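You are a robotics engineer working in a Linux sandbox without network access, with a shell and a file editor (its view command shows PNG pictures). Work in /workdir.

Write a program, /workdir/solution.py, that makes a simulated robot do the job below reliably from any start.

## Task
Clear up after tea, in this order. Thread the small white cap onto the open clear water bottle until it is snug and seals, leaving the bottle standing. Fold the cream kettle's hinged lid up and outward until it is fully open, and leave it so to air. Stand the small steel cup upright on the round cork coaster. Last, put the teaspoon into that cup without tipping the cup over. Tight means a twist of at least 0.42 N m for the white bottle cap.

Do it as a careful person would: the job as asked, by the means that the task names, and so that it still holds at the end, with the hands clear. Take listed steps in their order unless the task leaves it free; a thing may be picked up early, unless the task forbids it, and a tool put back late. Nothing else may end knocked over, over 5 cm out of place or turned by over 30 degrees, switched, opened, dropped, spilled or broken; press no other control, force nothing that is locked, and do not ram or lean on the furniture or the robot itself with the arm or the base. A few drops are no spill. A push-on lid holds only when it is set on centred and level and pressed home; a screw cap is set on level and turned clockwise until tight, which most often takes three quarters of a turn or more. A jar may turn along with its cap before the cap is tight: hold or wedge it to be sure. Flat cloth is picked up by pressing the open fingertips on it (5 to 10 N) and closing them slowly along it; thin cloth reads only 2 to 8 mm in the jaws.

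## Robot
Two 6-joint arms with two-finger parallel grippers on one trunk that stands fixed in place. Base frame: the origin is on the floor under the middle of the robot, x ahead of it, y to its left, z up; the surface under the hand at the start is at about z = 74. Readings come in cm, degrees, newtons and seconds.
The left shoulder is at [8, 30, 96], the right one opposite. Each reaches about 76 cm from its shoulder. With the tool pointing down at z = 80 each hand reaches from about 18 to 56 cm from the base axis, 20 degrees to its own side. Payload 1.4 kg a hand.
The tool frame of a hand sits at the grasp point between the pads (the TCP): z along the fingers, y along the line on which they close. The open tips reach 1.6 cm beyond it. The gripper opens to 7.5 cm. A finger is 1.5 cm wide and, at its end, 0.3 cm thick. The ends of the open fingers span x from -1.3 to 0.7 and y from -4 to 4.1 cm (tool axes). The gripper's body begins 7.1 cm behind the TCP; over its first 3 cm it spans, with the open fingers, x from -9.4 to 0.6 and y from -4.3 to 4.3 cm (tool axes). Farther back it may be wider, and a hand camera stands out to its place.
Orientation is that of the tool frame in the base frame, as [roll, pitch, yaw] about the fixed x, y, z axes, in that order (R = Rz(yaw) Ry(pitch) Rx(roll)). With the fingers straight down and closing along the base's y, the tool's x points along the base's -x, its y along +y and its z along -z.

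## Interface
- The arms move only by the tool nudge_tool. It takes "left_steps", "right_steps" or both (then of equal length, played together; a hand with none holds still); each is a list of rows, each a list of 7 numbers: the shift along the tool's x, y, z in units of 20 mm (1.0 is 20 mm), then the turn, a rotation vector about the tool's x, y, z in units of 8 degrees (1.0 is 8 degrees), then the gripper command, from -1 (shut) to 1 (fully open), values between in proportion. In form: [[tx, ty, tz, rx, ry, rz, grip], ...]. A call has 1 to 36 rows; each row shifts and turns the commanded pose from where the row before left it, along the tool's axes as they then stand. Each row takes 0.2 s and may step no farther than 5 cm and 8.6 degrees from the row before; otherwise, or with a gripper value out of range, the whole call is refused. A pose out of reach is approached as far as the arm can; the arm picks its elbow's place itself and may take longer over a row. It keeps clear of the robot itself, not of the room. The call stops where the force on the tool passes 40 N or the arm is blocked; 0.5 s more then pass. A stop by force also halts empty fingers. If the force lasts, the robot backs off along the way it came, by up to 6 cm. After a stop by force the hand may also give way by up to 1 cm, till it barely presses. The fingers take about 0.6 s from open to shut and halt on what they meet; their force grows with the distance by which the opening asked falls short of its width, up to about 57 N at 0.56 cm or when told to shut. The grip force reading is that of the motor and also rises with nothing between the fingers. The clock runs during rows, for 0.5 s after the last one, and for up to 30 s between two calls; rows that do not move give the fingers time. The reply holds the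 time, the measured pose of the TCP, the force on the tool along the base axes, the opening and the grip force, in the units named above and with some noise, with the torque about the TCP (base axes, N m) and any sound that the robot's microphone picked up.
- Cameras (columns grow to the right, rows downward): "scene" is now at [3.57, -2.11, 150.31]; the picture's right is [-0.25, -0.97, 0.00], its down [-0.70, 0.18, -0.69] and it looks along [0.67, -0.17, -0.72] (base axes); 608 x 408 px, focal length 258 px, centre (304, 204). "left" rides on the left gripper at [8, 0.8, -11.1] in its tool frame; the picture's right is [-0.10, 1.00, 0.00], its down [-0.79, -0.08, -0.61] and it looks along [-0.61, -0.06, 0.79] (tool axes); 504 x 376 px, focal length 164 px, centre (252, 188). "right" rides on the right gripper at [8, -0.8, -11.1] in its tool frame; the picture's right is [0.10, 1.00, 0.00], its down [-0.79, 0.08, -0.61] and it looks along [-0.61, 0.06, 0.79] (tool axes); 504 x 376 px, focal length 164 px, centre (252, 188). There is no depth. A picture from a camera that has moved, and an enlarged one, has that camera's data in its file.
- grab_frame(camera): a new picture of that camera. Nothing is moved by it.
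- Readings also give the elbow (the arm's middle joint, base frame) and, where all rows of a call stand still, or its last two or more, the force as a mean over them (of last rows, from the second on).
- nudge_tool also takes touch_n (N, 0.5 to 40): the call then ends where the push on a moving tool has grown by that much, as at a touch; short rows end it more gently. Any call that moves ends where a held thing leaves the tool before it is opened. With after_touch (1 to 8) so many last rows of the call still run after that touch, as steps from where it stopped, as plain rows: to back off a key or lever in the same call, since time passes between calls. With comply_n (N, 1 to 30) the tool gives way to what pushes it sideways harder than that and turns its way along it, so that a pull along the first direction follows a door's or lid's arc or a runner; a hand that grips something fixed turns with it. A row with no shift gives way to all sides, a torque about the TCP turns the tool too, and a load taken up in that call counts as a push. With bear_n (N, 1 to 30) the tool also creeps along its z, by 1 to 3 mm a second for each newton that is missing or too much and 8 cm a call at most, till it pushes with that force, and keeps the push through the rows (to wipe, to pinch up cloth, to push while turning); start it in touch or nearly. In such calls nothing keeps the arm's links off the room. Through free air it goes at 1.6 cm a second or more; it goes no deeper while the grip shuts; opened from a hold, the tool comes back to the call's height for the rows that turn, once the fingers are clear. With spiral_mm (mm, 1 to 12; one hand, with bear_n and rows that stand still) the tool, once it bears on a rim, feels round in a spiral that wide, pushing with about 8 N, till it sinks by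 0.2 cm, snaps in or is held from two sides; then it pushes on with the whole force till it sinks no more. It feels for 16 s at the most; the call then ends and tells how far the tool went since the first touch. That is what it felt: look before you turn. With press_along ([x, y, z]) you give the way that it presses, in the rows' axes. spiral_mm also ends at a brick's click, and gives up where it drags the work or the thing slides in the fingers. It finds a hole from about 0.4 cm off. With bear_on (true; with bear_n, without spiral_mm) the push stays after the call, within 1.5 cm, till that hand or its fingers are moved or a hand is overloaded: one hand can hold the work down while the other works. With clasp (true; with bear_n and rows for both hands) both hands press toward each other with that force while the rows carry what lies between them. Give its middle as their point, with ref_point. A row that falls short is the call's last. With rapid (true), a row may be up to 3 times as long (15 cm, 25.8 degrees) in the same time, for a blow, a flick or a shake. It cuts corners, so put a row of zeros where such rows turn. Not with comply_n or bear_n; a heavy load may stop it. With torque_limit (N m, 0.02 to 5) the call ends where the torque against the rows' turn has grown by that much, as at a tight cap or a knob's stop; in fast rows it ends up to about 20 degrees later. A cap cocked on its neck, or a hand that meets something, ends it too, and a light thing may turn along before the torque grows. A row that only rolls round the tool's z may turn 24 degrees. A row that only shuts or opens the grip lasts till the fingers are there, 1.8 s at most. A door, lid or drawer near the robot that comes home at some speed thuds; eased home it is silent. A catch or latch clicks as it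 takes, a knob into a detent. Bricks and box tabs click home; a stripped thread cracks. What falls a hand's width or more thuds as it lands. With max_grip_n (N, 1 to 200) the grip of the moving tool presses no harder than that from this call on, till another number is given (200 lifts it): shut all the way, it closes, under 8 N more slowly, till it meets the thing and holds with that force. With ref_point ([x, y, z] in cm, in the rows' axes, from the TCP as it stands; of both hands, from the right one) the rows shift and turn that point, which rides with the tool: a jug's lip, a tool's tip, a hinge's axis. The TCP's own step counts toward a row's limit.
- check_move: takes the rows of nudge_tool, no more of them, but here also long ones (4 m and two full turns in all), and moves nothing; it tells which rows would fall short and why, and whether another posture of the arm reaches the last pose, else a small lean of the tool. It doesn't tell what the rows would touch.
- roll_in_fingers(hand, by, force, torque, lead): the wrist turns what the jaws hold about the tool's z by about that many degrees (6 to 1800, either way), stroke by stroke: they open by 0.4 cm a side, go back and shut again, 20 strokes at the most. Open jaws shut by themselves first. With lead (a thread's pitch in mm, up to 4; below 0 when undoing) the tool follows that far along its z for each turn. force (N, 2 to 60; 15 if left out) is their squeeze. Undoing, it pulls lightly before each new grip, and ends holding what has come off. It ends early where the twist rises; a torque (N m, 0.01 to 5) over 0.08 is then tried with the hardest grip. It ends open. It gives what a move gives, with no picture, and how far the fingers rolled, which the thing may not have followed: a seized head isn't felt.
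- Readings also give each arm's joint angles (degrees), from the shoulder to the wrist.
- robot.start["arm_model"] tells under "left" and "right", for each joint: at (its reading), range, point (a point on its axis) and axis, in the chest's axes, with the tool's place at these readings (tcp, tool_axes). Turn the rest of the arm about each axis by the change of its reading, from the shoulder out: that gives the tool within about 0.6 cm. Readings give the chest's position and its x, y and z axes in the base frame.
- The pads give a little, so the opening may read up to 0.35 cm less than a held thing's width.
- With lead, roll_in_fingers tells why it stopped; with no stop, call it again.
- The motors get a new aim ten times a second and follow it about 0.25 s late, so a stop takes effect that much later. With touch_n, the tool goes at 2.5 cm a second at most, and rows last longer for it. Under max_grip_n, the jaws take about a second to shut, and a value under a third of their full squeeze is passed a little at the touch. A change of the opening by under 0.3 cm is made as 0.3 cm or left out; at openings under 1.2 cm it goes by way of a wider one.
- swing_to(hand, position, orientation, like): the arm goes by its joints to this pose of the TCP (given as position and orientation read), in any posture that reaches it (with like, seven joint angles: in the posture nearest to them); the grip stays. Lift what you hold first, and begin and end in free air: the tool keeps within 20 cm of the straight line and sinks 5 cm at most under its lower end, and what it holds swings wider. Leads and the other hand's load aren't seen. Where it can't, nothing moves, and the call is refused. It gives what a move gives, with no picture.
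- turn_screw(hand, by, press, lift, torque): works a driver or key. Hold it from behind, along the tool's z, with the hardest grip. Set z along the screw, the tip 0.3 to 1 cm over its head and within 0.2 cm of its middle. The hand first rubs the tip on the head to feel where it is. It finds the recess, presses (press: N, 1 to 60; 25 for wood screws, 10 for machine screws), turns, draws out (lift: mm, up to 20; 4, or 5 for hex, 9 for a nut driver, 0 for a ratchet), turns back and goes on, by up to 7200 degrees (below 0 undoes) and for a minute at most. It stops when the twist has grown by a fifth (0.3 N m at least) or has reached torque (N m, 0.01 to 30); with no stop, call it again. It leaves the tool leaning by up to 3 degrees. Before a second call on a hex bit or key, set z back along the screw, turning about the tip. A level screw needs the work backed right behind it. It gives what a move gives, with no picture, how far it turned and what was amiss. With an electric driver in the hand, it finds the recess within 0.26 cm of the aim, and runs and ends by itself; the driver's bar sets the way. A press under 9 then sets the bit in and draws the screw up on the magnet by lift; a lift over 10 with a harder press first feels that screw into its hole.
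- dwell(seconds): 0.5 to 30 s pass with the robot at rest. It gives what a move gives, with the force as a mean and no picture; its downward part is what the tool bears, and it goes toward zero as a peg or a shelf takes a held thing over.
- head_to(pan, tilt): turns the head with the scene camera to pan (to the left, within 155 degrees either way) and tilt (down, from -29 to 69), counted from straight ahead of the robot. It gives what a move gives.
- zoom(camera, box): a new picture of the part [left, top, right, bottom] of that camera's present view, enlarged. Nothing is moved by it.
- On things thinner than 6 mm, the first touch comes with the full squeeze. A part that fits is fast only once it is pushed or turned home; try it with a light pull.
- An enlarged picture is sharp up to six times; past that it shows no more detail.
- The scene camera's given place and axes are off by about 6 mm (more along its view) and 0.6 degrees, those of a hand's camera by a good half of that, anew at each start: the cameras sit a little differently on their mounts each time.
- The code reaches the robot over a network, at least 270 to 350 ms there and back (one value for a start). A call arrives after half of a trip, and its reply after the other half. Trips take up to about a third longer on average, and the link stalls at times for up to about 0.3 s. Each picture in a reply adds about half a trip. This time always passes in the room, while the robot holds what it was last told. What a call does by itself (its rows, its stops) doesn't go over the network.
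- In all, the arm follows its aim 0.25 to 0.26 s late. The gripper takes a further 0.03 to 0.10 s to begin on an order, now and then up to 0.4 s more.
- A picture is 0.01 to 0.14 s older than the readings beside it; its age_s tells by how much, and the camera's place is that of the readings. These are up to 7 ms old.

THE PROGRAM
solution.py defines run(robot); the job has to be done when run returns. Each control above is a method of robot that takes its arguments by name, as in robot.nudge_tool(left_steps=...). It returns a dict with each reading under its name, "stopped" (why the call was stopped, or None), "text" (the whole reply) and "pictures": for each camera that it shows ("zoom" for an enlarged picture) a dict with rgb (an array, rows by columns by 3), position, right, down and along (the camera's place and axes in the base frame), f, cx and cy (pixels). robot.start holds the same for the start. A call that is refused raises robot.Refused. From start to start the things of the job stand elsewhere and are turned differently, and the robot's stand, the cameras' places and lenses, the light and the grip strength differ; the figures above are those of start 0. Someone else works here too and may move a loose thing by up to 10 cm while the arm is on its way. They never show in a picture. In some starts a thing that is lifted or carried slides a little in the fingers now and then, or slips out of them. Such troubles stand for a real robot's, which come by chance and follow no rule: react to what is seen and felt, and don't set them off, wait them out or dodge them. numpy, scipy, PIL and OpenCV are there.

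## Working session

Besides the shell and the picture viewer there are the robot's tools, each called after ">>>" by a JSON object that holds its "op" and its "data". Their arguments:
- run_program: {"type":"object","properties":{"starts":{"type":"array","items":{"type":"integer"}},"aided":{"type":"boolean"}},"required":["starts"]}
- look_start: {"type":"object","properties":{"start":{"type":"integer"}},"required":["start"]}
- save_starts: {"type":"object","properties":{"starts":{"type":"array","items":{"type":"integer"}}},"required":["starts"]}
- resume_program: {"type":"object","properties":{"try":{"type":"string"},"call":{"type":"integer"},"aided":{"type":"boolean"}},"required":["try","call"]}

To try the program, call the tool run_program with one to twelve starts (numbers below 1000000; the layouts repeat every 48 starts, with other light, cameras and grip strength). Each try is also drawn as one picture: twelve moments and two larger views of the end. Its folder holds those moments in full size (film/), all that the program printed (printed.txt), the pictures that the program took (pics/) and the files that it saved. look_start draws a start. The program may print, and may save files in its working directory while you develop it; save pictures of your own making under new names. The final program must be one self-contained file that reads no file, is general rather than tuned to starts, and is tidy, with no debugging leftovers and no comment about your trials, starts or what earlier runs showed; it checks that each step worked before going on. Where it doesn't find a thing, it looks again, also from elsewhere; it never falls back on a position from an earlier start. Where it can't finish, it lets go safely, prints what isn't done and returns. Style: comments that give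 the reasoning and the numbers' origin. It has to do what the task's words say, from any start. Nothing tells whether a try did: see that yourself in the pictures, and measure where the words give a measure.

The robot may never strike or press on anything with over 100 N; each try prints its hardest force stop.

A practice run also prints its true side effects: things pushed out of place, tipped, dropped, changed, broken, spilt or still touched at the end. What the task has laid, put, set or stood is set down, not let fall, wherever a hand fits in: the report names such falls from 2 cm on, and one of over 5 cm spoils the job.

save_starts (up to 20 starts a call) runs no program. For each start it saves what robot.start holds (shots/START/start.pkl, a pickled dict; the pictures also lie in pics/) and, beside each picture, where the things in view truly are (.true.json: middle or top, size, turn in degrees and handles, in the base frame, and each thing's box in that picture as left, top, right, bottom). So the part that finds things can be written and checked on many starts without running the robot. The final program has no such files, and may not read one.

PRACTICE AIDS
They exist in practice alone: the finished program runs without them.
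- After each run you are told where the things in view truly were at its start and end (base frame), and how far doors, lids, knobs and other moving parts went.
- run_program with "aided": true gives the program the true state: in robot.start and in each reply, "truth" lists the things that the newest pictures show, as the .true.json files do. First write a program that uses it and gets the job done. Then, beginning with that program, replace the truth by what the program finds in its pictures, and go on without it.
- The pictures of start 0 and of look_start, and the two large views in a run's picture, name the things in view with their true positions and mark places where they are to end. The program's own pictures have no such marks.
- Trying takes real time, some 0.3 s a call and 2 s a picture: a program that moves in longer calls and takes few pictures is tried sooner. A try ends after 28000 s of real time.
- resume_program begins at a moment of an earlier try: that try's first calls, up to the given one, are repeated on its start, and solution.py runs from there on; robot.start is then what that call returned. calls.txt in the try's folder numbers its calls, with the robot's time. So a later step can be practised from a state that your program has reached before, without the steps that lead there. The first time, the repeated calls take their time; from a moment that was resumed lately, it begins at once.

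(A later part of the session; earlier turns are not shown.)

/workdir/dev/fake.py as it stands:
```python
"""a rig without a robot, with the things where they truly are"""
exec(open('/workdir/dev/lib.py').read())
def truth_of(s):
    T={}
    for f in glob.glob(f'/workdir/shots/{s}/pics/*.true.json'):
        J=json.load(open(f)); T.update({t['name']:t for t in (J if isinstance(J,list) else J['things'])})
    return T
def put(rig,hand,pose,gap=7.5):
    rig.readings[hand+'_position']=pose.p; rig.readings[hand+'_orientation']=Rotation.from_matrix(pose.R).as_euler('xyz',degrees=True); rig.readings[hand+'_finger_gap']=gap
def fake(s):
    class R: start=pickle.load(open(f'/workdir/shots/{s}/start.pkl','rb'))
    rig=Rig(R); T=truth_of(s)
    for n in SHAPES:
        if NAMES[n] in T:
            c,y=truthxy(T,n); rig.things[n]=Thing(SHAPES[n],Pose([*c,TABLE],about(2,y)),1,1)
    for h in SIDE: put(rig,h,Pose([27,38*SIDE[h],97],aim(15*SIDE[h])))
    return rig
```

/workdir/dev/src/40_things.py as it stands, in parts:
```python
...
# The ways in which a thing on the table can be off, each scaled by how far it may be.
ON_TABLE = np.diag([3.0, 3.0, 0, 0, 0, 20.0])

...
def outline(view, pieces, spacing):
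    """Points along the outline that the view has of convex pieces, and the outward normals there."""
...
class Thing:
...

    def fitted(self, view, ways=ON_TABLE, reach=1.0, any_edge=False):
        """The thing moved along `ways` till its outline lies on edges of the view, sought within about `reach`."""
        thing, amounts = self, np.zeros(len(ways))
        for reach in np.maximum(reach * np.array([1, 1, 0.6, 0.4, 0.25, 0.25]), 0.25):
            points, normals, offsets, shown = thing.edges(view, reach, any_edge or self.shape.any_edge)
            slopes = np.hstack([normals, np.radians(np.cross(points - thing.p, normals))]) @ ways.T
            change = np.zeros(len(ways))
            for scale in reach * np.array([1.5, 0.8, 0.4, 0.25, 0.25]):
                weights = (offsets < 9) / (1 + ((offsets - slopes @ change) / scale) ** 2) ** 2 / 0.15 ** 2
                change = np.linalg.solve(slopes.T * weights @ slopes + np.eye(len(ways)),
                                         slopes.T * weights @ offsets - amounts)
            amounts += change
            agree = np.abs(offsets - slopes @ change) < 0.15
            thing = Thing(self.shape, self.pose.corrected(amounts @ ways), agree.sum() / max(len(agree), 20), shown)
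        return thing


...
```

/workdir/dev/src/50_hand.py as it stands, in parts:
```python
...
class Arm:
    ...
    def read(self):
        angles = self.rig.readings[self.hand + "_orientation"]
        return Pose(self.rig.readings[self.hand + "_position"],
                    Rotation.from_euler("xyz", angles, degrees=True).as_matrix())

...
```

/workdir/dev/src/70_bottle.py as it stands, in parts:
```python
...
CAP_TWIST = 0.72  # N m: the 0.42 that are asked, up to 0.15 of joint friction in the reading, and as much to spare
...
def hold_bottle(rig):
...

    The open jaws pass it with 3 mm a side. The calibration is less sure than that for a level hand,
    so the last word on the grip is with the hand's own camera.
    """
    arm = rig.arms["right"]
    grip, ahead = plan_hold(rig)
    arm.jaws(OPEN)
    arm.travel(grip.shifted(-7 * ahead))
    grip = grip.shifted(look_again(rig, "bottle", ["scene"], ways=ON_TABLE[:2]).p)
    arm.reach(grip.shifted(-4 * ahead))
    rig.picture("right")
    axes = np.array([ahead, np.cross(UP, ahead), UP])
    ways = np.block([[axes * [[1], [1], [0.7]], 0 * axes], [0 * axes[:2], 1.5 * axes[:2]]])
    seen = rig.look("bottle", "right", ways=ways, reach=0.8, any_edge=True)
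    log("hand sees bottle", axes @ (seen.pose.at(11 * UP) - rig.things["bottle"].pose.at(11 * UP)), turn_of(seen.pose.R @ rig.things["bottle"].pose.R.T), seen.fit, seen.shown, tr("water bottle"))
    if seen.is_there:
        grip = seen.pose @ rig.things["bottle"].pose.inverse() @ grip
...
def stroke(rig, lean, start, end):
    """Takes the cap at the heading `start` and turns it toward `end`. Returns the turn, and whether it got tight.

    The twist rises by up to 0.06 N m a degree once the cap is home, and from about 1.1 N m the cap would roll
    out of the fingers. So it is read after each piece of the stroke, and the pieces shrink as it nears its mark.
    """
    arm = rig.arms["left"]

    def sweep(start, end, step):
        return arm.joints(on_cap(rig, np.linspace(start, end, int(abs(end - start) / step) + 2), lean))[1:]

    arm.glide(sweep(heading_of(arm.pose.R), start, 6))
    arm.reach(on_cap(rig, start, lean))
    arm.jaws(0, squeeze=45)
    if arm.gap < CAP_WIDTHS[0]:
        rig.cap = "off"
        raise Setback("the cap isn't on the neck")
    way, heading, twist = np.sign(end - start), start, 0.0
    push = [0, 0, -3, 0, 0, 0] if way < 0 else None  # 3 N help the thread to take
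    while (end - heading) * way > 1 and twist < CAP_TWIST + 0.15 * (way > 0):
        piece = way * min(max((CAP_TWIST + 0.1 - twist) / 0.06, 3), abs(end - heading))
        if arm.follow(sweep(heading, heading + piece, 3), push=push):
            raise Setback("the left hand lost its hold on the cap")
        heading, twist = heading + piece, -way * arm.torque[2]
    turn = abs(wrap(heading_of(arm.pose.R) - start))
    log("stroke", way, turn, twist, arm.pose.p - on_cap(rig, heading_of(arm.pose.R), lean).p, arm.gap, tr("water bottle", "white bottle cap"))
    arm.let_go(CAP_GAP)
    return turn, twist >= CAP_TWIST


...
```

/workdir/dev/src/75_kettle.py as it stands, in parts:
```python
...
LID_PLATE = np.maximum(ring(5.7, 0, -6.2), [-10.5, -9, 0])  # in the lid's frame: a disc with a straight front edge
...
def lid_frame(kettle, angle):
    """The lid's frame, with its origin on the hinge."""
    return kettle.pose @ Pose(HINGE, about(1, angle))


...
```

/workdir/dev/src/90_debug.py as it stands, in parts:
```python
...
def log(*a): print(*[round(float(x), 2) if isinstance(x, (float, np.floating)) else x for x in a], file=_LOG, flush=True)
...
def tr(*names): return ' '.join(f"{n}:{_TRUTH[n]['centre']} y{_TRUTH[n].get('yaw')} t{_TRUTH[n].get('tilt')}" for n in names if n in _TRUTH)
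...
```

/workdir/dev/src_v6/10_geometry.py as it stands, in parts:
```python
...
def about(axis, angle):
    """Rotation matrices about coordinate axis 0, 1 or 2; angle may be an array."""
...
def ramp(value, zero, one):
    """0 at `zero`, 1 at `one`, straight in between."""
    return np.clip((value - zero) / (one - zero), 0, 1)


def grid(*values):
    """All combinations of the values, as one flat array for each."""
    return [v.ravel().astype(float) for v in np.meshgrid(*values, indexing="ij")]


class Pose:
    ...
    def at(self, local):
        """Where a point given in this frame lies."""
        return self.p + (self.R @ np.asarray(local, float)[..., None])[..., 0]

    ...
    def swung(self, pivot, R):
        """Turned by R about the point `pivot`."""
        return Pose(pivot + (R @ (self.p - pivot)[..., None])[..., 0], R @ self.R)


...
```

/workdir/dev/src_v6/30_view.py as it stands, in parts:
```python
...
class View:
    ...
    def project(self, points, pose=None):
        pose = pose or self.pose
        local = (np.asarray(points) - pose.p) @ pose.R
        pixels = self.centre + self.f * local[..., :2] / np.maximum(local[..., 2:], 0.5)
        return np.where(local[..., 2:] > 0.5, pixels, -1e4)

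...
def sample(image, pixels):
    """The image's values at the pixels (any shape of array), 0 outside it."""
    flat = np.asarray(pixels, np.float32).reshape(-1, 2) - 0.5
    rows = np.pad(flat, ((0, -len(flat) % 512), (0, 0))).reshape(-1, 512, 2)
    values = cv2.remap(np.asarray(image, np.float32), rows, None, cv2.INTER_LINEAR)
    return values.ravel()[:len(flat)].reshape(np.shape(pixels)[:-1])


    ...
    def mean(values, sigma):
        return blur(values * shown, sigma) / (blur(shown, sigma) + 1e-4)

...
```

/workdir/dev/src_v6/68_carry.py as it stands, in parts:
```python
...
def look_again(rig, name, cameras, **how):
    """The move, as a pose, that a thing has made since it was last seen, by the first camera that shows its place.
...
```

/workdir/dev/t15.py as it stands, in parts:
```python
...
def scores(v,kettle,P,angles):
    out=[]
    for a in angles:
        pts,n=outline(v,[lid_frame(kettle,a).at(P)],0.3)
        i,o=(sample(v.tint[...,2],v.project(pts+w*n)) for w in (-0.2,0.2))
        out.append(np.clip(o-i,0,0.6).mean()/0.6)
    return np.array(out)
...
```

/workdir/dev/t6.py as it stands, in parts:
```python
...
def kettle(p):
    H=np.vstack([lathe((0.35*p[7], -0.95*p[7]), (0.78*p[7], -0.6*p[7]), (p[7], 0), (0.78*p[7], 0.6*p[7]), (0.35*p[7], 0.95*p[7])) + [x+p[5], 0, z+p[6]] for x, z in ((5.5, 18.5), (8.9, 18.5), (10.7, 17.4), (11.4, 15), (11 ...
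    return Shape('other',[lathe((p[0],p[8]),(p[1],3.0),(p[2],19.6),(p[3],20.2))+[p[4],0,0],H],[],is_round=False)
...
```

```bash
cd /workdir; cat dev/src/75_kettle.py dev/src/80_cup.py dev/src/85_run.py dev/src/90_debug.py
```

```text
# ---------------------------------------------------------------------------- step 2: the kettle

LID_OPEN = 82.0
RIM = 19.6  # the height of the spout's rim
LID_PLATE = np.maximum(ring(5.7, 0, -6.2), [-10.5, -9, 0])  # in the lid's frame: a disc with a straight front edge
LOWER_FACE, TIP_TOP = np.array([0.65, 0, 0.3]), np.array([-0.8, 0, 1.6])  # on the shut fingers, in tool axes


def lid_frame(kettle, angle):
    """The lid's frame, with its origin on the hinge."""
    return kettle.pose @ Pose(HINGE, about(1, angle))


def on_knob(kettle, heading, lean, angle=0.0):
    """The grip on the knob at a lid angle. The knob pivots between the pads, so the hand keeps its lean."""
    lid = lid_frame(kettle, angle)
    return placing([-0.5, 0, 0.3], lid.at(KNOB - HINGE + 0.1 * UP), lid.R @ aim(heading, lean) @ about(1, -angle))


def on_spout(kettle, side, heading, lean):
    """Shut fingers that lie across the rim of the spout's left or right wall, clear of the lid."""
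    return kettle.pose @ placing(LOWER_FACE, [-6.9, 1.7 * side, RIM], aim(heading, lean))


def under_lid(kettle, side, heading, lean, depth):
    """Shut fingers that reach in over the rim, `depth` past the lid's front edge."""
    return kettle.pose @ placing(TIP_TOP, [-3.6, 2.6 * side, RIM + 2.3] + depth * level(heading), aim(heading, lean))


def on_underside(kettle, side, heading, lean, angle):
    """Shut fingers whose tips touch the lid's underside at a lid angle."""
    return placing(TIP_TOP, lid_frame(kettle, angle).at([-7.0, 1.5 * side, -1.05]), kettle.pose.R @ aim(heading, lean))


def plan_lid(rig):
    """The hand that works the lid, and heading and lean for each of the two hands' parts."""
    kettle = rig.things["kettle"]
    arm = min(rig.arms.values(), key=lambda arm: np.linalg.norm(kettle.p - ARM_BASE[arm.hand]))
    helper, side = rig.arms[OTHER[arm.hand]], SIDE[arm.hand]
    far = (np.full((1, 3), 1e3), np.zeros(1))

    def choose(who, poses, gap, cost, other_arms, what, leans=range(58, 92, 4)):
        heading, lean = grid(-SIDE[who.hand] * np.arange(-20, 76, 5.0), leans)
        way = poses(heading, lean)
        margin = np.min([who.margin(pose, gap=gap, touch=["kettle"], other_arm=other)
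                         for pose in way for other in other_arms], 0)
        stretch = np.max([ramp(who.joints(pose)[:, 2], ELBOW_STRAIGHT + 35, ELBOW_STRAIGHT) for pose in way], 0)
        k = best_of(margin, cost(heading, lean) + 2 * stretch, what)
        log(what, who.hand, heading[k], lean[k], margin[k].round(2))
        return heading[k], lean[k]

    knob = choose(arm, lambda h, l: [on_knob(kettle, h, l, a) for a in (0, 30)], 5.0,
                  lambda h, l: 0.03 * np.abs(l - 70) + 0.02 * np.abs(h + 25 * side), [far], "take the knob")
    holding = [arm.balls(arm.joints(on_knob(kettle, *knob, a)), gap=2.3) for a in (0, 28)]
    press = choose(helper, lambda h, l: [on_spout(kettle, -side, h, l)], 0.0,
                   lambda h, l: 0.02 * np.abs(l - 78) + 0.01 * np.abs(h - 45 * side), holding[:1], "press")
    prop = choose(helper, lambda h, l: [under_lid(kettle, -side, h, l, d) for d in (-2, 2)], 0.0,
                  lambda h, l: 0.03 * np.abs(l - 86) + 0.01 * np.abs(h - 40 * side), holding[1:], "prop")
    push = choose(arm, lambda h, l: [under_lid(kettle, side, h, l, 2)] + [on_underside(kettle, side, h, l, a) for a in (50, 90)],
                  0.0, lambda h, l: 0.03 * np.abs(l - 82) + 0.01 * np.abs(h + 25 * side), [far], "push", range(78, 92, 4))
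    return arm, helper, knob, press, prop, push


def tug_lid(arm, helper, knob, spout):
    """Frees the lid from its catch, which may take more than the kettle weighs: the helper holds the kettle down.

    The arm is a soft spring out here, and a steady pull would fling it up when the catch gives.
    So it tugs, a little harder each time, and falls back to 3 N. True if the lid came up.
    """
    q, helper_q = arm.joints(knob), helper.joints(spout)
    height, press = arm.pose.p[2], 0.0

    def press_with(force):
        steps = int(abs(force - press) / 1.5) + 2
        helper.send([helper.pushing(helper_q, -f * UP) for f in np.linspace(press, force, steps)[1:]])
        return force

    for pull in np.arange(6, 33, 2.0):
        press = press_with(0.8 * pull)
        tug = np.r_[np.linspace(3, pull, 5)[1:], np.linspace(pull, 3, 4)[1:]]
        stopped = arm.send([arm.pushing(q, f * UP) for f in tug], rapid=True)
        log("tug", pull, arm.pose.p[2] - height, arm.gap, stopped)
        if stopped or arm.gap < 1.5:
            raise Setback("the knob slipped from the fingers")
        if arm.pose.p[2] > height + 1.5:
            break
    press_with(0.0)
    helper.slide(spout.shifted(0.8 * UP))
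    return arm.pose.p[2] > height + 1.5


def lift_lid(rig, arm, helper, knob, press, prop):
    """Lifts the lid by its knob till the helper's fingers fit under it, and leaves it lying on them."""
    side = SIDE[arm.hand]
    grip = on_knob(rig.things["kettle"], *knob)
    arm.jaws(5.0)
    arm.travel(grip.shifted(UP - 4 * grip.R[:, 2]))
    look_again(rig, "kettle", ["scene"], ways=ON_TABLE[:2])  # the hand hides the handle, which shows the turn
    kettle = rig.things["kettle"]
    grip, spout = on_knob(kettle, *knob), on_spout(kettle, -side, *press)
    arm.engaged = True
    arm.reach(grip, step=0.6, within=0.25)
    arm.jaws(0, squeeze=200)
    if not 1.7 < arm.gap < 2.8:
        raise Setback("the knob isn't between the fingers")
    helper.jaws(0)
    helper.travel(spout.shifted(1.5 * UP - 4 * spout.R[:, 2]))
    helper.engaged = True
    helper.reach(spout.shifted(0.6 * UP), step=0.6, within=0.25)
    if not tug_lid(arm, helper, grip, spout):
        raise Setback("the kettle's lid doesn't give")
    arm.slide(*[on_knob(kettle, *knob, angle) for angle in (20, 24, 28)], step=0.6)
    helper.reach(under_lid(kettle, -side, *prop, -2.5), within=0.3)
    helper.slide(under_lid(kettle, -side, *prop, 2), step=0.6)
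    arm.withdraw(5.0)


def see_lid(rig):
    """The lid's angle, by the dark plate that the head sees above a raised lid's hinge; 0 if there is none."""
    kettle = rig.locate("kettle")
    view = rig.close_up("scene", kettle.pose.at(lathe((8, 18), (8, 32))))
    angles, scores = np.arange(62, 92, 2.0), []
    for angle in angles:
        points, normals = outline(view, [lid_frame(kettle, angle).at(LID_PLATE)], 0.3)
        inside, outside = (sample(view.tint[..., 2], view.project(points + way * normals)) for way in (-0.25, 0.25))
        scores.append(ramp(outside - inside, 0, 0.6).mean())
    log("lid", angles[np.argmax(scores)], max(scores), tr("kettle", "kettle lid"))
    return angles[np.argmax(scores)] * (max(scores) > 0.35)  # a raised lid scores about 0.65, a shut one 0.15


def open_kettle(rig):
    """One hand lifts the lid by its knob, the other props it, and the first pushes it up from below.

    The hand can't follow the knob all the way: it ends up behind the lid, out of reach. Short of
    about 70 degrees the lid would fall shut again.
    """
    rig.spot("kettle")
    is_shut = see_lid(rig) == 0
    arm, helper, knob, press, prop, push = plan_lid(rig)
    if is_shut:
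        lift_lid(rig, arm, helper, knob, press, prop)
    kettle, side = rig.things["kettle"], SIDE[arm.hand]
    arm.jaws(0)
    (arm.reach if is_shut else arm.travel)(under_lid(kettle, side, *push, -3.5))
    arm.engaged = True
    arm.slide(under_lid(kettle, side, *push, 2), step=0.6)
    if is_shut:
        helper.withdraw()
    kettle.shape = OPEN_KETTLE
    # The 5 degrees past the lid's stop are taken up by the soft joints.
    arm.slide(*[on_underside(kettle, side, *push, angle) for angle in np.linspace(40, LID_OPEN + 5, 12)], step=0.6)
    arm.withdraw()


def is_open(rig):
    seen_open = see_lid(rig) >= LID_OPEN - 6  # the sight is good to some 3 degrees
    rig.things["kettle"].shape = OPEN_KETTLE if seen_open else KETTLE
    return seen_open


# ---------------------------------------------------------------------------- step 3: the cup

WALL_RADIUS, WALL_FLARE = 3.55, 5.0  # of the cup's wall, 2 cm under its rim
THIN = (0.25, 1.3)  # the opening reads 0.5 to 0.75 on the cup's wall and on the spoon's handle


def on_wall(place, heading, lean, side):
    """The grip on the left or right wall of a cup that stands at `place`; the jaws don't span the whole cup."""
    point = place + WALL_RADIUS * np.asarray(side)[..., None] * level(heading + 90) + (CUP_HEIGHT - 2.2) * UP
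    return pinch(point, heading, lean, -side * WALL_FLARE)


def plan_cup(rig):
    """The arm and its grip on the cup, and the turn to give the cup on its way to the coaster."""
    cup, goal = rig.things["cup"].p, rig.things["coaster"].p + COASTER_HEIGHT * UP
    heading, lean, side, turn = grid(range(-120, 121, 15), range(0, 46, 5), (-1, 1), range(-90, 91, 15))
    grips, ends = on_wall(cup, heading, lean, side), on_wall(goal, heading + turn, lean, side)
    arms = list(rig.arms.values())
    margin = np.array([np.min([arm.margin(poses.shifted(up * UP), gap=3.0, but=["cup"])
                               for poses in (grips, ends) for up in (0, 6)], 0) for arm in arms])
    cost = 0.03 * lean + 0.003 * (np.abs(turn) + np.abs(heading))
    which, k = np.unravel_index(best_of(margin, cost, "take the cup to the coaster"), margin.shape)
    log("cup plan", arms[which].hand, heading[k], lean[k], side[k], turn[k], margin[which, k])
    return arms[which], grips[k], turn[k]


def stand_cup(rig):
    """Carries the cup by its wall, a few centimetres over the table, and sets it on the coaster's middle."""
    arm, grip, turn = plan_cup(rig)
    take(rig, arm, "cup", grip, 3.0, THIN, squeeze=25)
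    goal = Pose(rig.things["coaster"].p + COASTER_HEIGHT * UP, about(2, turn) @ arm.load.home.R)
    arm.travel((goal @ arm.load.held.inverse()).shifted(3 * UP))
    goal = goal.shifted(look_again(rig, "coaster", [arm.hand, "scene"], ways=ON_TABLE[:2]).p)
    see_load(rig, arm)
    set_down(rig, arm, goal)
    rig.spot("cup", arm.hand)


def is_on_coaster(rig):
    """The cup's rim is seen level, and its foot (3.1 in radius) lies well within the coaster (5.0)."""
    return np.linalg.norm((rig.locate("cup").p - rig.locate("coaster").p)[:2]) < 1.5


# ---------------------------------------------------------------------------- step 4: the spoon

SPOON_GRIP, SPOON_TIP = np.array([-3.2, 0, 0.1]), np.array([7.0, 0, 1.2])
SPOON_SLOPE = 44.0  # a little steeper than it comes to rest, from the bottom's corner over the rim


def in_cup(cup, heading):
    """The spoon in the cup, bowl first, half a centimetre short of resting there."""
    return placing(SPOON_TIP, cup.p + 2.2 * level(heading) + 0.8 * UP, about(2, heading) @ about(1, SPOON_SLOPE))


def plan_spoon(rig):
    """The arm and its grip across the spoon's handle, and the heading that the spoon gets in the cup."""
    spoon, cup = rig.things["spoon"], rig.things["cup"]
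    about_face, lean, heading = grid((0, 180), range(-40, 46, 5), range(-180, 180, 15))
    on_handle = pinch(SPOON_GRIP, about_face, lean)
    grips, ends = spoon.pose @ on_handle, in_cup(cup, heading) @ on_handle
    arms = list(rig.arms.values())
    margin = np.array([np.min([arm.margin(poses.shifted(up * UP), gap=3.0, but=["spoon"], touch=["table", touched])
                               for poses, touched in ((grips, "coaster"), (ends, "cup")) for up in (0, 6)], 0)
                       for arm in arms])
    cost = np.array([0.03 * np.abs(lean) + 0.003 * np.abs(arm.joints(grips) - arm.joints(ends)).max(-1) for arm in arms])
    which, k = np.unravel_index(best_of(margin, cost, "take the spoon to the cup"), margin.shape)
    log("spoon plan", arms[which].hand, about_face[k], lean[k], heading[k], margin[which, k])
    return arms[which], grips[k], heading[k]


def put_spoon(rig):
    """Lowers the spoon over the middle of the cup and lays it against the rim, so that it has no way to fall."""
    arm, grip, heading = plan_spoon(rig)
    take(rig, arm, "spoon", grip, 3.0, THIN, squeeze=25)
    back = 2 * UP - 1.5 * level(heading)
    arm.travel((in_cup(rig.things["cup"], heading) @ arm.load.held.inverse()).shifted(back + 4 * UP))
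    look_again(rig, "cup", [arm.hand, "scene"], ways=ON_TABLE[:2])
    see_load(rig, arm)
    goal = in_cup(rig.things["cup"], heading)
    end = goal @ arm.load.held.inverse()
    arm.reach(end.shifted(back), step=0.8, within=0.2)
    arm.slide(end, step=0.3)
    arm.withdraw(2.5)
    rig.things["spoon"] = Thing(SPOON, goal)
    rig.spot("spoon", arm.hand)


def is_in_cup(rig):
    """The spoon is seen leaning, with its bowl inside the cup's rim."""
    spoon, cup = rig.locate("spoon"), rig.locate("cup")
    return spoon.p[2] > TABLE + 2 and np.linalg.norm((spoon.pose.at([4.6, 0, 1]) - cup.p)[:2]) < CUP_RADIUS


# ---------------------------------------------------------------------------- the job

Step = namedtuple("Step", "name do holds")
STEPS = (Step("screw the cap onto the bottle", cap_bottle, is_capped),
         Step("open the kettle's lid", open_kettle, is_open),
         Step("stand the cup on the coaster", stand_cup, is_on_coaster),
         Step("put the spoon into the cup", put_spoon, is_in_cup))
ROUNDS = 16  # one for each step, one for the last check, and the rest for setbacks


def get_bearings(rig):
    """Calibrates and finds all things, as they are in the way of the steps that don't need them."""
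    rig.calibrate()
    for name in SHAPES:
        with suppress(Setback):
            rig.locate(name)


def recover(rig):
    """Lets what may have fallen come to rest, and sees what has changed before the arms move."""
    rig.call("dwell", seconds=1.0)
    rig.survey()


def give_up(rig):
    """Clears the hands. A load that can't be put back is lowered till it meets something."""
    with suppress(Setback):
        clear_hands(rig)
    for arm in rig.arms.values():
        with suppress(Setback):
            if arm.load:
                arm.slide(arm.pose.shifted((TABLE - arm.pose.p[2]) * UP), step=0.5, touch_n=10)
            if arm.engaged:
                arm.withdraw(min(arm.gap + 2.4, OPEN))


def run(robot):
    """In each round the hands are cleared, the steps are checked in order, and the first that doesn't hold is done."""
    rig = Rig(robot)
    to_do, troubled = STEPS, False
    for rounds_left in reversed(range(ROUNDS)):
        try:
            if not rig.things:
                get_bearings(rig)
            elif troubled:
                recover(rig)
            troubled = False
            clear_hands(rig)
            rig.survey()
            to_do = list(STEPS)
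            while to_do and to_do[0].holds(rig):
                to_do.pop(0)
            if not to_do:
                print("All is done.")
                return
            if rounds_left:
                log("STEP", to_do[0].name)
                to_do[0].do(rig)
        except Setback as setback:
            print(f"Setback: {setback}.")
            log("SETBACK", setback)
            troubled = True
    give_up(rig)
    print(f"Not done: {'; '.join(step.name for step in to_do)}.")

# ---- dev only
import pickle as _pk, time as _time
_LOG = open('log.txt', 'w'); _REC = []; _TRUTH = {}; _STATE = {'n': 0, 'rig': None}
np.set_printoptions(suppress=True, linewidth=170, precision=2)
def log(*a): print(*[round(float(x), 2) if isinstance(x, (float, np.floating)) else x for x in a], file=_LOG, flush=True)
_call, _picture, _init = Rig.call, Rig.picture, Rig.__init__
def _dinit(self, robot):
    _STATE['rig'] = self
    for t in robot.start.get('truth', []): _TRUTH[t['name']] = t
    _init(self, robot)
def _dcall(self, name, **k):
    r = _call(self, name, **k); _STATE['n'] += 1
    for t in r.get('truth', []): _TRUTH[t['name']] = t
    if 'left_position' in r:
        for h in ('left', 'right'):
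            if h + '_steps' in k or k.get('hand') == h:
                extra = '|'.join(l for l in r['text'].split('\n') if not l.startswith(('left_', 'right_', 'chest', 'head', 'time', 'left joints', 'right joints')))
                P = self.arms[h].pose
                log(f"  #{_STATE['n']} {r['time_s']} {h[0]} n={len(k.get(h + '_steps', []))}", P.p, 'F', r[h + '_force'], 'T', r[h + '_ft_torque'], 'g', r[h + '_finger_gap'], r[h + '_finger_force'], {a: b for a, b in k.items() if not a.endswith('_steps')} or '', extra[:330])
    return r
def _dpicture(self, camera, box=None):
    v = _picture(self, camera, box)
    import sys
    fr = sys._getframe(1); names = []
    while fr and len(names) < 6: names.append(fr.f_code.co_name); fr = fr.f_back
    _close()
    _REC.append(dict(n=_STATE['n'], cam=camera, view=v, by=names, truth=dict(_TRUTH), zoom=box is not None,
                     arms={h: (a.pose.p, a.pose.R, a.gap, a.q) for h, a in self.arms.items()}))
    return v
def _close():
    if _REC and 'view' in _REC[-1]:
        d = _REC[-1]; v = d.pop('view')
        d.update(f=v.f, centre=v.centre, pose=(v.pose.p, v.pose.R), given=(v.given.p, v.given.R), wood=v.wood_tint, seen=cv2.imencode('.png', np.uint8(v.seen))[1])
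Rig.call, Rig.picture, Rig.__init__ = _dcall, _dpicture, _dinit
_fitted=Thing.fitted
def _dfitted(self,v,*a,**k):
    t=_fitted(self,v,*a,**k); d=_REC[-1]
    if d.get('view') is v and t.fit > d.get('fit', -1) + 0.1:
        p,n,o,_=t.edges(v,0.25,k.get('any_edge',False) or t.shape.any_edge); d['draw']=(v.project(p),v.project((p+n*o[:,None])[o<9])); d['note']=f'{t.fit:.2f} {t.shown:.2f}'; d['thing']=(t.p,t.pose.R); d['fit']=t.fit; d['guess']=(self.p,self.pose.R)
        d['name']=[n for n,s in SHAPES.items() if s is t.shape or (n=='kettle' and t.shape is OPEN_KETTLE) or (n=='bottle' and t.shape is CAPPED_BOTTLE)][0]
    return t
Thing.fitted=_dfitted
def dump():
    _close(); rig = _STATE['rig']
    _pk.dump(dict(rec=_REC, errors={h: a.errors for h, a in rig.arms.items()}, head=rig.head_error, chart=rig.chart and [np.float16(c) for c in rig.chart]), open('rec.pkl', 'wb'))
def tr(*names): return ' '.join(f"{n}:{_TRUTH[n]['centre']} y{_TRUTH[n].get('yaw')} t{_TRUTH[n].get('tilt')}" for n in names if n in _TRUTH)
NAMES={'kettle':'kettle','bottle':'water bottle','coaster':'coaster','cup':'steel cup','spoon':'teaspoon','cap':'white bottle cap'}
_run = run
def run(robot):
    try: _run(robot)
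    finally: dump()
```

```bash
cd /workdir; cat dev/t33.py dev/t34.py dev/lib.py dev/t18.py dev/pick.py; ls runs | tail -20
```

```text
exec(open('/workdir/dev/lib.py').read())
def lid_scores(view,kettle):
    best=(0,)
    for turn in np.arange(-6,6.1,2):
        k=Thing(KETTLE,kettle.corrected(np.r_[0,0,0,0,0,turn]))
        for angle in np.arange(62,92,2.):
            points, normals = outline(view, [lid_frame(k, angle).at(LID_PLATE)], 0.3)
            inside, outside = (sample(view.tint[..., 2], view.project(points + way * normals)) for way in (-0.3, 0.3))
            best=max(best,(ramp(outside - inside, 0, 0.6).mean(),angle,turn))
    return best
for d in sorted(glob.glob('/workdir/runs/029*')+glob.glob('/workdir/runs/030*')):
    A=load(d); yaw=None; out=[]
    for r in A['rec']:
        if r.get('name')=='kettle':
            if yaw is None: yaw=r['thing'][1]
            if r['fit']>0.6: p=r['thing'][0]
        if 'see_lid' in r['by'][:3] and len(out)<6:
            s=lid_scores(viewof(r),Pose(p,yaw)); out.append(f"{r['truth']['kettle lid']['centre'][2]}:{s[0]:.2f}/{s[1]:.0f}/{s[2]:.0f}")
    print(d[-11:],out)
exec(open('/workdir/dev/lib.py').read())
REST=placing([0,0,0.7],[-2.95,0,4.85],about(1,40))
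LEAN=Shape("other",[REST.at(SPOON.pieces[0]),REST.at(mirrored([-4,0.42,0.6],[-0.8,0.32,0.9]))],[(-4.5,1.5,7.5)],is_round=False,any_edge=True)
def scan_lean(view,cup):
    sc=[]
    for h in np.arange(0,360,2.):
        t=Thing(LEAN,Pose(cup,about(2,h)))
        points,normals=outline(view,t.pieces(),0.25)
        steps=np.linspace(-0.375,0.375,19)
        px=view.project(points[:,None]+steps[:,None]*normals[:,None])
        e=view.edge_strength(px,True)[:,5:14].max(1)*sample(view.seen,px[:,9])
        sc.append(e.mean())
    sc=np.array(sc); h=sc.argmax()*2.
    t=Thing(LEAN,Pose(cup,about(2,h))).fitted(view,np.diag([.3,.3,.3,2,2,3.]),0.3)
    return h,sc.max(),np.median(sc),t.fit,t.shown
for d in sorted(glob.glob('/workdir/runs/029_start3')+glob.glob('/workdir/runs/030*')):
    A=load(d); out=[]; cup=None; neg=0;pos=0
    for r in A['rec']:
        if r.get('name')=='cup' and r['fit']>0.6: cup=r['thing'][0]
        if r.get('name') in('cup','spoon') and cup is not None and 'teaspoon' in r['truth'] and 'see_load' not in r['by']:
            T=r['truth']['teaspoon']; inn=abs(T['centre'][2]-79.4)<0.3
            if r['name']=='spoon' and not inn: continue
            if (inn and pos>2) or (not inn and (neg>3 or r['cam']!='scene')): continue
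            pos+=inn; neg+=not inn
            v=viewof(r); v.seen[:]=1
            t=time.time(); s=scan_lean(v,cup); out.append(f"{'IN' if inn else 'no'} {r['cam'][0]} {T['yaw']%360 if inn else ''}:{s[0]:.0f} {s[1]:.2f}/{s[2]:.2f} f{s[3]:.2f} s{s[4]:.2f}")
    print(d[-11:],' | '.join(out),round(time.time()-t,2))
"""loads the source parts into one namespace for offline tests"""
import glob,pickle,sys,time,json
import numpy as np
np.set_printoptions(suppress=True,linewidth=170,precision=2)
exec(compile(''.join(open(_f).read() for _f in sorted(glob.glob('/workdir/dev/src/[0-8]*.py'))),'src','exec'))
def log(*a): pass
def tr(*a): return ""
sys.path.insert(0,'/workdir/dev')
from mont import mont
def readpose(r,h): return Pose(r[h+'_position'],Rotation.from_euler('xyz',r[h+'_orientation'],degrees=True).as_matrix())
from PIL import Image
def load(run):
    d=glob.glob(f'/workdir/runs/{run}*')[0] if not run.startswith('/') else run
    A=pickle.load(open(d+'/rec.pkl','rb')); A['dir']=d
    fs=sorted((f for f in glob.glob(d+'/pics/*.png') if int(f.split('/')[-1].split('_')[0])>0),key=lambda f:int(f.split('/')[-1].split('_')[0]))[-len(A['rec']):]
    for r,f in zip(A['rec'],fs): r['dir']=d; r['file']=f
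    return A
def viewof(r):
    f=r['file']; R=r['given'][1]
    v=View(dict(rgb=np.array(Image.open(f).convert('RGB')),f=r['f'],cx=r['centre'][0],cy=r['centre'][1],position=r['given'][0],right=R[:,0],down=R[:,1],along=R[:,2]))
    v.pose=Pose(*r['pose']); v.wood_tint=r['wood']; v.seen=cv2.imdecode(r['seen'],0).astype(np.float32); return v
def draw(view,things,scale=1,reach=0.25,any_edge=True):
    im=cv2.resize(view.rgb,None,fx=scale,fy=scale,interpolation=cv2.INTER_CUBIC).copy()
    for t in things:
        p,n,o,_=t.edges(view,reach,any_edge)
        for a in view.project(p): cv2.circle(im,tuple(int(v) for v in a*scale),1,(0,255,0),-1)
        for a in view.project((p+n*o[:,None])[o<9]): cv2.circle(im,tuple(int(v) for v in a*scale),1,(0,120,255),-1)
    return im
NAMES={'kettle':'kettle','bottle':'water bottle','coaster':'coaster','cup':'steel cup','spoon':'teaspoon','cap':'white bottle cap'}
def truthxy(T,n):
    t=T[NAMES[n]]; c=np.array(t['centre'][:2])
    if n=='kettle': c=c-3.15*level(t['yaw'])[:2]
    return c,t['yaw']
RUNS=['009_start3']+[f'010_start{k}' for k in (49,55,58,60,63,69,76,83)]
"""all plans offline; argv[1] = number of random moves (0: layouts as they are)"""
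exec(open('/workdir/dev/fake.py').read())
OUT=[]
def log(*a): OUT.append(' '.join(str(round(float(x),1)) if isinstance(x,(float,np.floating)) else str(x) for x in a))
def plans(rig):
    grip,ahead=plan_hold(rig); R=rig.arms['right']
    m,c,w=plan_cap(rig,R.balls(R.joints(grip),gap=6.7)); k=best_of(m,c,'cap'); log('cap',w[k],m[k])
    rig.things.pop('cap'); plan_lid(rig); rig.things['kettle'].shape=OPEN_KETTLE
    plan_cup(rig); rig.things['cup']=Thing(CUP,Pose(rig.things['coaster'].p+0.6*UP,np.eye(3))); plan_spoon(rig)
if __name__=='__main__':
  for s in range(36):
    rig=fake(s); OUT.clear(); t=time.time()
    try: plans(rig); print(s,OUT[0],OUT[1],'| lid',[o.split()[-1] for o in OUT[2:6]],'|',OUT[6][9:],'|',OUT[7][11:],round(time.time()-t,1))
    except Setback as e: print(s,e,OUT)
"""pick.py 'run:expr' ... : montage of pictures for which expr (on r, by, cam, n) holds"""
exec(open('/workdir/dev/lib.py').read())
ims=[]
for arg in sys.argv[1:]:
    run,expr=arg.split(':',1); A=load(run)
    for r in A['rec']:
        if eval(expr,dict(r=r,by=r['by'],cam=r['cam'],n=r['n'],zoom=r['zoom'])):
            im=np.array(Image.open(r['file']).convert('RGB'))
            im=(im*(0.6+0.4*cv2.imdecode(r['seen'],0))[...,None]).astype(np.uint8)
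            if 'draw' in r:
                for x in r['draw'][0]: cv2.circle(im,(int(x[0]),int(x[1])),1,(0,255,0),-1)
                for x in r['draw'][1]: cv2.circle(im,(int(x[0]),int(x[1])),1,(0,120,255),-1)
            im=cv2.resize(im,(456,320),interpolation=cv2.INTER_AREA)
            cv2.putText(im,f"{run[-7:]} {r['n']} {r['cam']} {r.get('note','')}",(3,14),0,0.45,(255,255,0),1); ims.append(im)
mont(ims[:16],'/workdir/dev/v.png',4,456); print(len(ims))
024_start7
024_start8
024_start9
025_start35
026_start11
026_start12
026_start2
026_start3
026_start4
026_start5
027_start3
028_start0
029_start11
029_start3
030_start11
030_start12
030_start2
030_start4
030_start5
030_start8
```

```bash
cd /workdir; cp -r dev/src dev/src_v7; python3 - <<'E'
import re
def sub(f,a,b,n=1):
    s=open('dev/src/'+f).read(); assert s.count(a)>=1,(f,a); assert n!=1 or s.count(a)==1,(f,a,s.count(a)); open('dev/src/'+f,'w').write(s.replace(a,b))
# 1 no yaw for round shapes
sub('40_things.py','''    def fitted(self, view, ways=ON_TABLE, reach=1.0, any_edge=False):
        """The thing moved along `ways` till its outline lies on edges of the view, sought within about `reach`."""
        thing''','''    def fitted(self, view, ways=None, reach=1.0, any_edge=False):
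        """The thing moved along `ways` till its outline lies on edges of the view, sought within about `reach`."""
        if ways is None:
            ways = SHIFTED if self.shape.is_round else SHIFTED_AND_TURNED
        thing''')
sub('40_things.py','''ON_TABLE = np.diag([3.0, 3.0, 0, 0, 0, 20.0])''','''SHIFTED_AND_TURNED = np.diag([3.0, 3.0, 0, 0, 0, 20.0])
SHIFTED = SHIFTED_AND_TURNED[:2]''')
sub('70_bottle.py','look_again(rig, "bottle", ["scene"], ways=ON_TABLE[:2])','look_again(rig, "bottle", ["scene"])',2)
sub('75_kettle.py','ways=ON_TABLE[:2]','ways=SHIFTED')
sub('80_cup.py',', ways=ON_TABLE[:2]','',2)
# 2 lid
sub('75_kettle.py','''    angles, scores = np.arange(62, 92, 2.0), []
    for angle in angles:
        points, normals = outline(view, [lid_frame(kettle, angle).at(LID_PLATE)], 0.3)
        inside, outside = (sample(view.tint[..., 2], view.project(points + way * normals)) for way in (-0.25, 0.25))
        scores.append(ramp(outside - inside, 0, 0.6).mean())
    log("lid", angles[np.argmax(scores)], max(scores), tr("kettle", "kettle lid"))
    return angles[np.argmax(scores)] * (max(scores) > 0.35)  # a raised lid scores about 0.65, a shut one 0.15
''','''    (angles, turns), scores = grid(range(62, 92, 2), range(-6, 7, 2)), []  # the work may have turned the kettle a little
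    for angle, turn in zip(angles, turns):
        lid = lid_frame(kettle, angle).swung(kettle.p, about(2, turn))
        points, normals = outline(view, [lid.at(LID_PLATE)], 0.3)
        inside, outside = (sample(view.tint[..., 2], view.project(points + way * normals)) for way in (-0.3, 0.3))
        scores.append(ramp(outside - inside, 0, 0.6).mean())
    log("lid", angles[np.argmax(scores)], max(scores), tr("kettle", "kettle lid"))
    return angles[np.argmax(scores)] * (max(scores) > 0.5)  # a raised lid scores about 0.9, a shut one 0.2
''')
# 3 pieces
sub('70_bottle.py','rises by up to 0.06 N m','rises by up to 0.1 N m')
sub('70_bottle.py','max((CAP_TWIST + 0.1 - twist) / 0.06, 3)','max((CAP_TWIST + 0.2 - twist) / 0.1, 2)')
E
grep -n "teaspoon" runs/030_start2/log.txt | tail -5 | cut -c1-250; grep -n "steel cup" runs/030_start2/log.txt | tail -1| cut -c1-250; grep -n "^stroke" runs/030_start12/log.txt | cut -c1-100; sed -n '/^stroke/,$p' runs/030_start12/log.txt | sed -n '1,400p' | grep -n "" | sed -n '60,110p' | cut -c1-170
```

```text
554:spot spoon scene [ 54.16 -19.55  74.  ] 0.78 0.54 teaspoon:[48.2, -16.8, 79.5] y137.0 t41
573:spot spoon scene [ 54.16 -19.55  74.  ] 0.76 0.54 teaspoon:[48.2, -16.8, 79.5] y137.0 t41
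582:spot spoon scene [ 54.16 -19.55  74.  ] 0.78 0.54 teaspoon:[48.2, -16.8, 79.5] y137.0 t41
601:spot spoon scene [ 54.16 -19.55  74.  ] 0.76 0.54 teaspoon:[48.2, -16.8, 79.5] y137.0 t41
610:spot spoon scene [ 54.16 -19.54  74.  ] 0.76 0.54 teaspoon:[48.2, -16.8, 79.5] y137.0 t41
609:spot cup scene [ 47.05 -14.48  74.6 ] 0.96 1.0 steel cup:[46.3, -14.5, 77.2] y-70.0 t0
76:stroke -1.0 64.4 0.13 [ 0.01  0.17 -0.25] 4.2 water bottle:[62.5, 18.2, 83.0] y-106.0 t2 white bo
89:stroke -1.0 64.44 0.13 [ 0.05  0.14 -0.32] 4.17 water bottle:[62.5, 18.2, 83.0] y-106.0 t2 white 
101:stroke -1.0 64.13 0.1 [ 0.05  0.41 -0.31] 4.17 water bottle:[62.4, 18.1, 83.1] y-107.0 t4 white 
113:stroke -1.0 63.8 0.17 [ 0.09  0.44 -0.29] 4.17 water bottle:[62.5, 18.1, 83.1] y-108.0 t4 white 
125:stroke -1.0 64.04 0.07 [ 0.01  0.38 -0.3 ] 4.17 water bottle:[62.6, 18.2, 83.1] y-108.0 t3 white
137:stroke -1.0 63.88 0.16 [ 0.13  0.37 -0.24] 4.17 water bottle:[62.6, 18.1, 83.1] y-109.0 t3 white
151:stroke -1.0 61.42 0.69 [ 0.21  0.36 -0.24] 4.2 water bottle:[62.5, 18.2, 83.1] y-110.0 t4 white 
159:stroke -1.0 9.79 0.81 [ 0.11  0.51 -0.19] 4.2 water bottle:[62.4, 18.3, 83.1] y-110.0 t4 white b
167:stroke -1.0 7.4 1.44 [ 0.15  0.56 -0.11] 4.2 water bottle:[62.4, 18.3, 83.1] y-112.0 t4 white bo
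60:  #152 250.4 l n=4 [62.15 19.7  92.38] F [-7.0, 0.2, -0.2] T [-0.32, -0.1, 0.1] g 4.2 42.7  
61:  #153 251.9 l n=3 [62.24 19.8  92.34] F [-12.6, 0.0, -0.6] T [-0.22, -0.12, 0.16] g 4.17 42.5  
62:stroke -1.0 63.88 0.16 [ 0.13  0.37 -0.24] 4.17 water bottle:[62.6, 18.1, 83.1] y-109.0 t3 white bottle cap:[63.0, 18.3, 91.5] y-161.0 t3
63:  #154 252.9 l n=1 [62.27 19.8  92.42] F [0.8, 0.7, 1.8] T [-0.03, -0.05, -0.01] g 4.17 43.1  
64:  #155 254.2 l n=1 [62.12 19.82 92.07] F [0.4, 0.8, 1.3] T [-0.07, -0.01, -0.03] g 5.56 0.1  
65:  #156 257.3 l n=11 [61.61 18.48 92.54] F [-8.4, 2.3, -1.8] T [-0.05, -0.09, -0.11] g 5.56 0.1  
66:  #157 258.4 l n=1 [61.7  18.58 92.65] F [0.6, -0.1, 1.2] T [0.0, 0.07, 0.01] g 5.56 0.0  
67:  #158 259.8 l n=1 [61.68 18.65 92.5 ] F [2.7, 0.1, 1.1] T [-0.06, 0.05, -0.05] g 4.2 42.7 {'max_grip_n': 45} 
68:  #159 261.6 l n=5 [61.83 19.05 92.39] F [4.6, -1.4, 3.6] T [-0.07, -0.06, 0.15] g 4.2 42.8  
69:  #160 263.3 l n=4 [61.83 19.22 92.35] F [-3.4, 0.5, 2.6] T [-0.22, -0.12, 0.15] g 4.2 42.6  
70:  #161 264.9 l n=4 [61.96 19.38 92.31] F [-7.1, 1.0, 1.0] T [-0.33, -0.11, 0.17] g 4.2 42.7  
71:  #162 266.6 l n=4 [62.08 19.57 92.3 ] F [-7.3, -0.5, 1.4] T [-0.4, -0.02, 0.28] g 4.2 43.1  
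72:  #163 268.2 l n=4 [62.19 19.72 92.29] F [-7.6, 0.0, 1.6] T [-0.22, -0.07, 0.54] g 4.2 42.3  
73:  #164 269.4 l n=2 [62.26 19.77 92.32] F [-8.2, -1.0, 1.7] T [-0.23, -0.04, 0.61] g 4.2 42.7  
74:  #165 270.8 l n=2 [62.27 19.88 92.29] F [-9.8, -0.7, 0.5] T [-0.22, 0.06, 0.63] g 4.2 42.3  
75:  #166 271.9 l n=1 [62.29 19.78 92.34] F [-4.6, -0.3, 2.2] T [-0.21, 0.03, 0.69] g 4.2 42.5  
76:stroke -1.0 61.42 0.69 [ 0.21  0.36 -0.24] 4.2 water bottle:[62.5, 18.2, 83.1] y-110.0 t4 white bottle cap:[63.1, 18.4, 91.5] y140.0 t4
77:  #167 273.0 l n=1 [62.34 19.83 92.39] F [-3.1, 0.5, 2.1] T [0.12, -0.17, 0.22] g 4.2 42.3  
78:  #168 274.2 l n=1 [62.23 19.88 91.94] F [1.5, -0.4, 1.8] T [0.02, 0.09, 0.04] g 5.6 0.1  
79:  #169 277.3 l n=11 [61.74 18.45 92.45] F [-6.3, 2.5, 0.1] T [-0.02, -0.03, -0.09] g 5.6 0.0  
80:  #170 278.3 l n=1 [61.65 18.67 92.52] F [1.2, 0.7, -1.4] T [0.05, -0.03, 0.03] g 5.6 0.0  
81:  #171 279.4 l n=1 [61.7  18.45 92.54] F [6.3, -2.1, 0.6] T [0.05, 0.04, 0.03] g 5.6 0.0  
82:  #172 280.8 l n=1 [61.69 18.64 92.47] F [5.4, -2.0, 1.8] T [0.06, 0.11, 0.06] g 4.2 43.1 {'max_grip_n': 45} 
83:  #173 282.7 l n=5 [61.75 19.18 92.39] F [5.3, -3.0, 3.7] T [0.17, -0.01, 0.81] g 4.2 42.7  
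84:stroke -1.0 9.79 0.81 [ 0.11  0.51 -0.19] 4.2 water bottle:[62.4, 18.3, 83.1] y-110.0 t4 white bottle cap:[62.9, 18.6, 91.4] y132.0 t4
85:  #174 283.7 l n=1 [61.78 19.22 92.4 ] F [-3.9, -1.2, 1.2] T [0.12, -0.13, 0.19] g 4.2 42.8  
86:  #175 285.0 l n=1 [61.81 19.37 92.39] F [-1.6, -0.4, 0.7] T [0.01, -0.1, 0.12] g 5.6 0.0  
87:  #176 286.2 l n=2 [61.66 18.64 92.44] F [-10.1, 3.3, -1.1] T [0.05, -0.05, -0.08] g 5.6 0.0  
88:  #177 287.2 l n=1 [61.7  18.49 92.87] F [3.0, -1.1, 1.1] T [0.01, 0.02, -0.06] g 5.6 0.1  
89:  #178 288.2 l n=1 [61.69 18.5  92.57] F [-2.1, 1.2, -0.6] T [-0.02, -0.01, 0.01] g 5.6 0.1  
90:  #179 289.9 l n=1 [61.72 18.72 92.55] F [-2.9, 1.0, -0.2] T [0.01, -0.04, 0.04] g 4.2 44.1 {'max_grip_n': 45} 
91:  #180 291.7 l n=5 [61.79 19.19 92.47] F [0.8, -4.4, 3.5] T [0.29, -0.03, 1.44] g 4.2 43.6  
92:stroke -1.0 7.4 1.44 [ 0.15  0.56 -0.11] 4.2 water bottle:[62.4, 18.3, 83.1] y-112.0 t4 white bottle cap:[62.9, 18.7, 91.4] y128.0 t4
93:  #181 292.7 l n=1 [61.81 19.21 92.48] F [-6.5, 0.5, 1.8] T [0.16, -0.1, 0.32] g 4.17 42.7  
94:  #182 294.0 l n=1 [61.81 19.17 92.5 ] F [-1.8, -1.2, 0.4] T [-0.06, -0.07, 0.1] g 5.56 0.0  
95:  #183 296.4 l n=8 [56.95 19.36 97.01] F [5.6, 0.1, 0.2] T [-0.02, -0.06, -0.08] g 5.56 0.0  
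96:  #184 297.5 r n=1 [61.99 17.73 86.98] F [-3.4, -2.6, 1.5] T [0.06, -0.13, 0.0] g 6.4 31.5  
97:  #185 298.8 r n=1 [61.97 17.76 87.  ] F [1.1, 0.8, 0.4] T [0.0, -0.06, -0.01] g 7.49 0.0  
98:  #186 301.2 r n=8 [57.06 12.72 86.07] F [3.6, 4.5, -3.4] T [-0.09, 0.08, -0.04] g 7.49 0.0  
99:  #187 306.0 l n=20 [26.84 37.91 96.87] F [2.1, 0.0, -1.3] T [0.02, -0.04, -0.04] g 5.56 0.1  
100:  #188 314.2 r n=36 [ 33.48 -35.6   94.78] F [5.5, 0.4, 0.2] T [-0.03, -0.08, -0.07] g 7.49 0.0  
101:  #189 315.7 r n=3 [ 26.76 -37.8   97.22] F [3.5, -0.5, 1.6] T [0.04, -0.07, -0.03] g 7.49 0.0  
102:spot kettle scene [67.61  0.12 74.  ] 0.92 1.0 kettle:[70.5, 0.0, 83.8] y0.0 t0
103:spot bottle scene [62.2  18.21 74.  ] 0.99 1.0 water bottle:[61.9, 17.9, 82.9] y-110.0 t0
104:spot coaster scene [51.49  4.   74.  ] 0.91 1.0 coaster:[51.4, 3.8, 74.3] y146.0 t0
105:spot cup scene [ 52.54 -16.47  74.  ] 1.0 1.0 steel cup:[52.4, -16.5, 76.6] y57.0 t0
106:spot spoon scene [36.9   1.24 74.  ] 0.85 1.0 teaspoon:[37.0, 1.1, 74.7] y-101.0 t0
107:lid 72.0 0.16 kettle:[70.5, 0.0, 83.8] y0.0 t0 kettle lid:[67.7, 0.1, 93.9] yNone tNone
108:STEP open the kettle's lid
109:spot kettle scene [67.61  0.13 74.  ] 0.91 1.0 kettle:[70.5, 0.0, 83.8] y0.0 t0
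110:lid 72.0 0.16 kettle:[70.5, 0.0, 83.8] y0.0 t0 kettle lid:[67.7, 0.1, 93.9] yNone tNone
```

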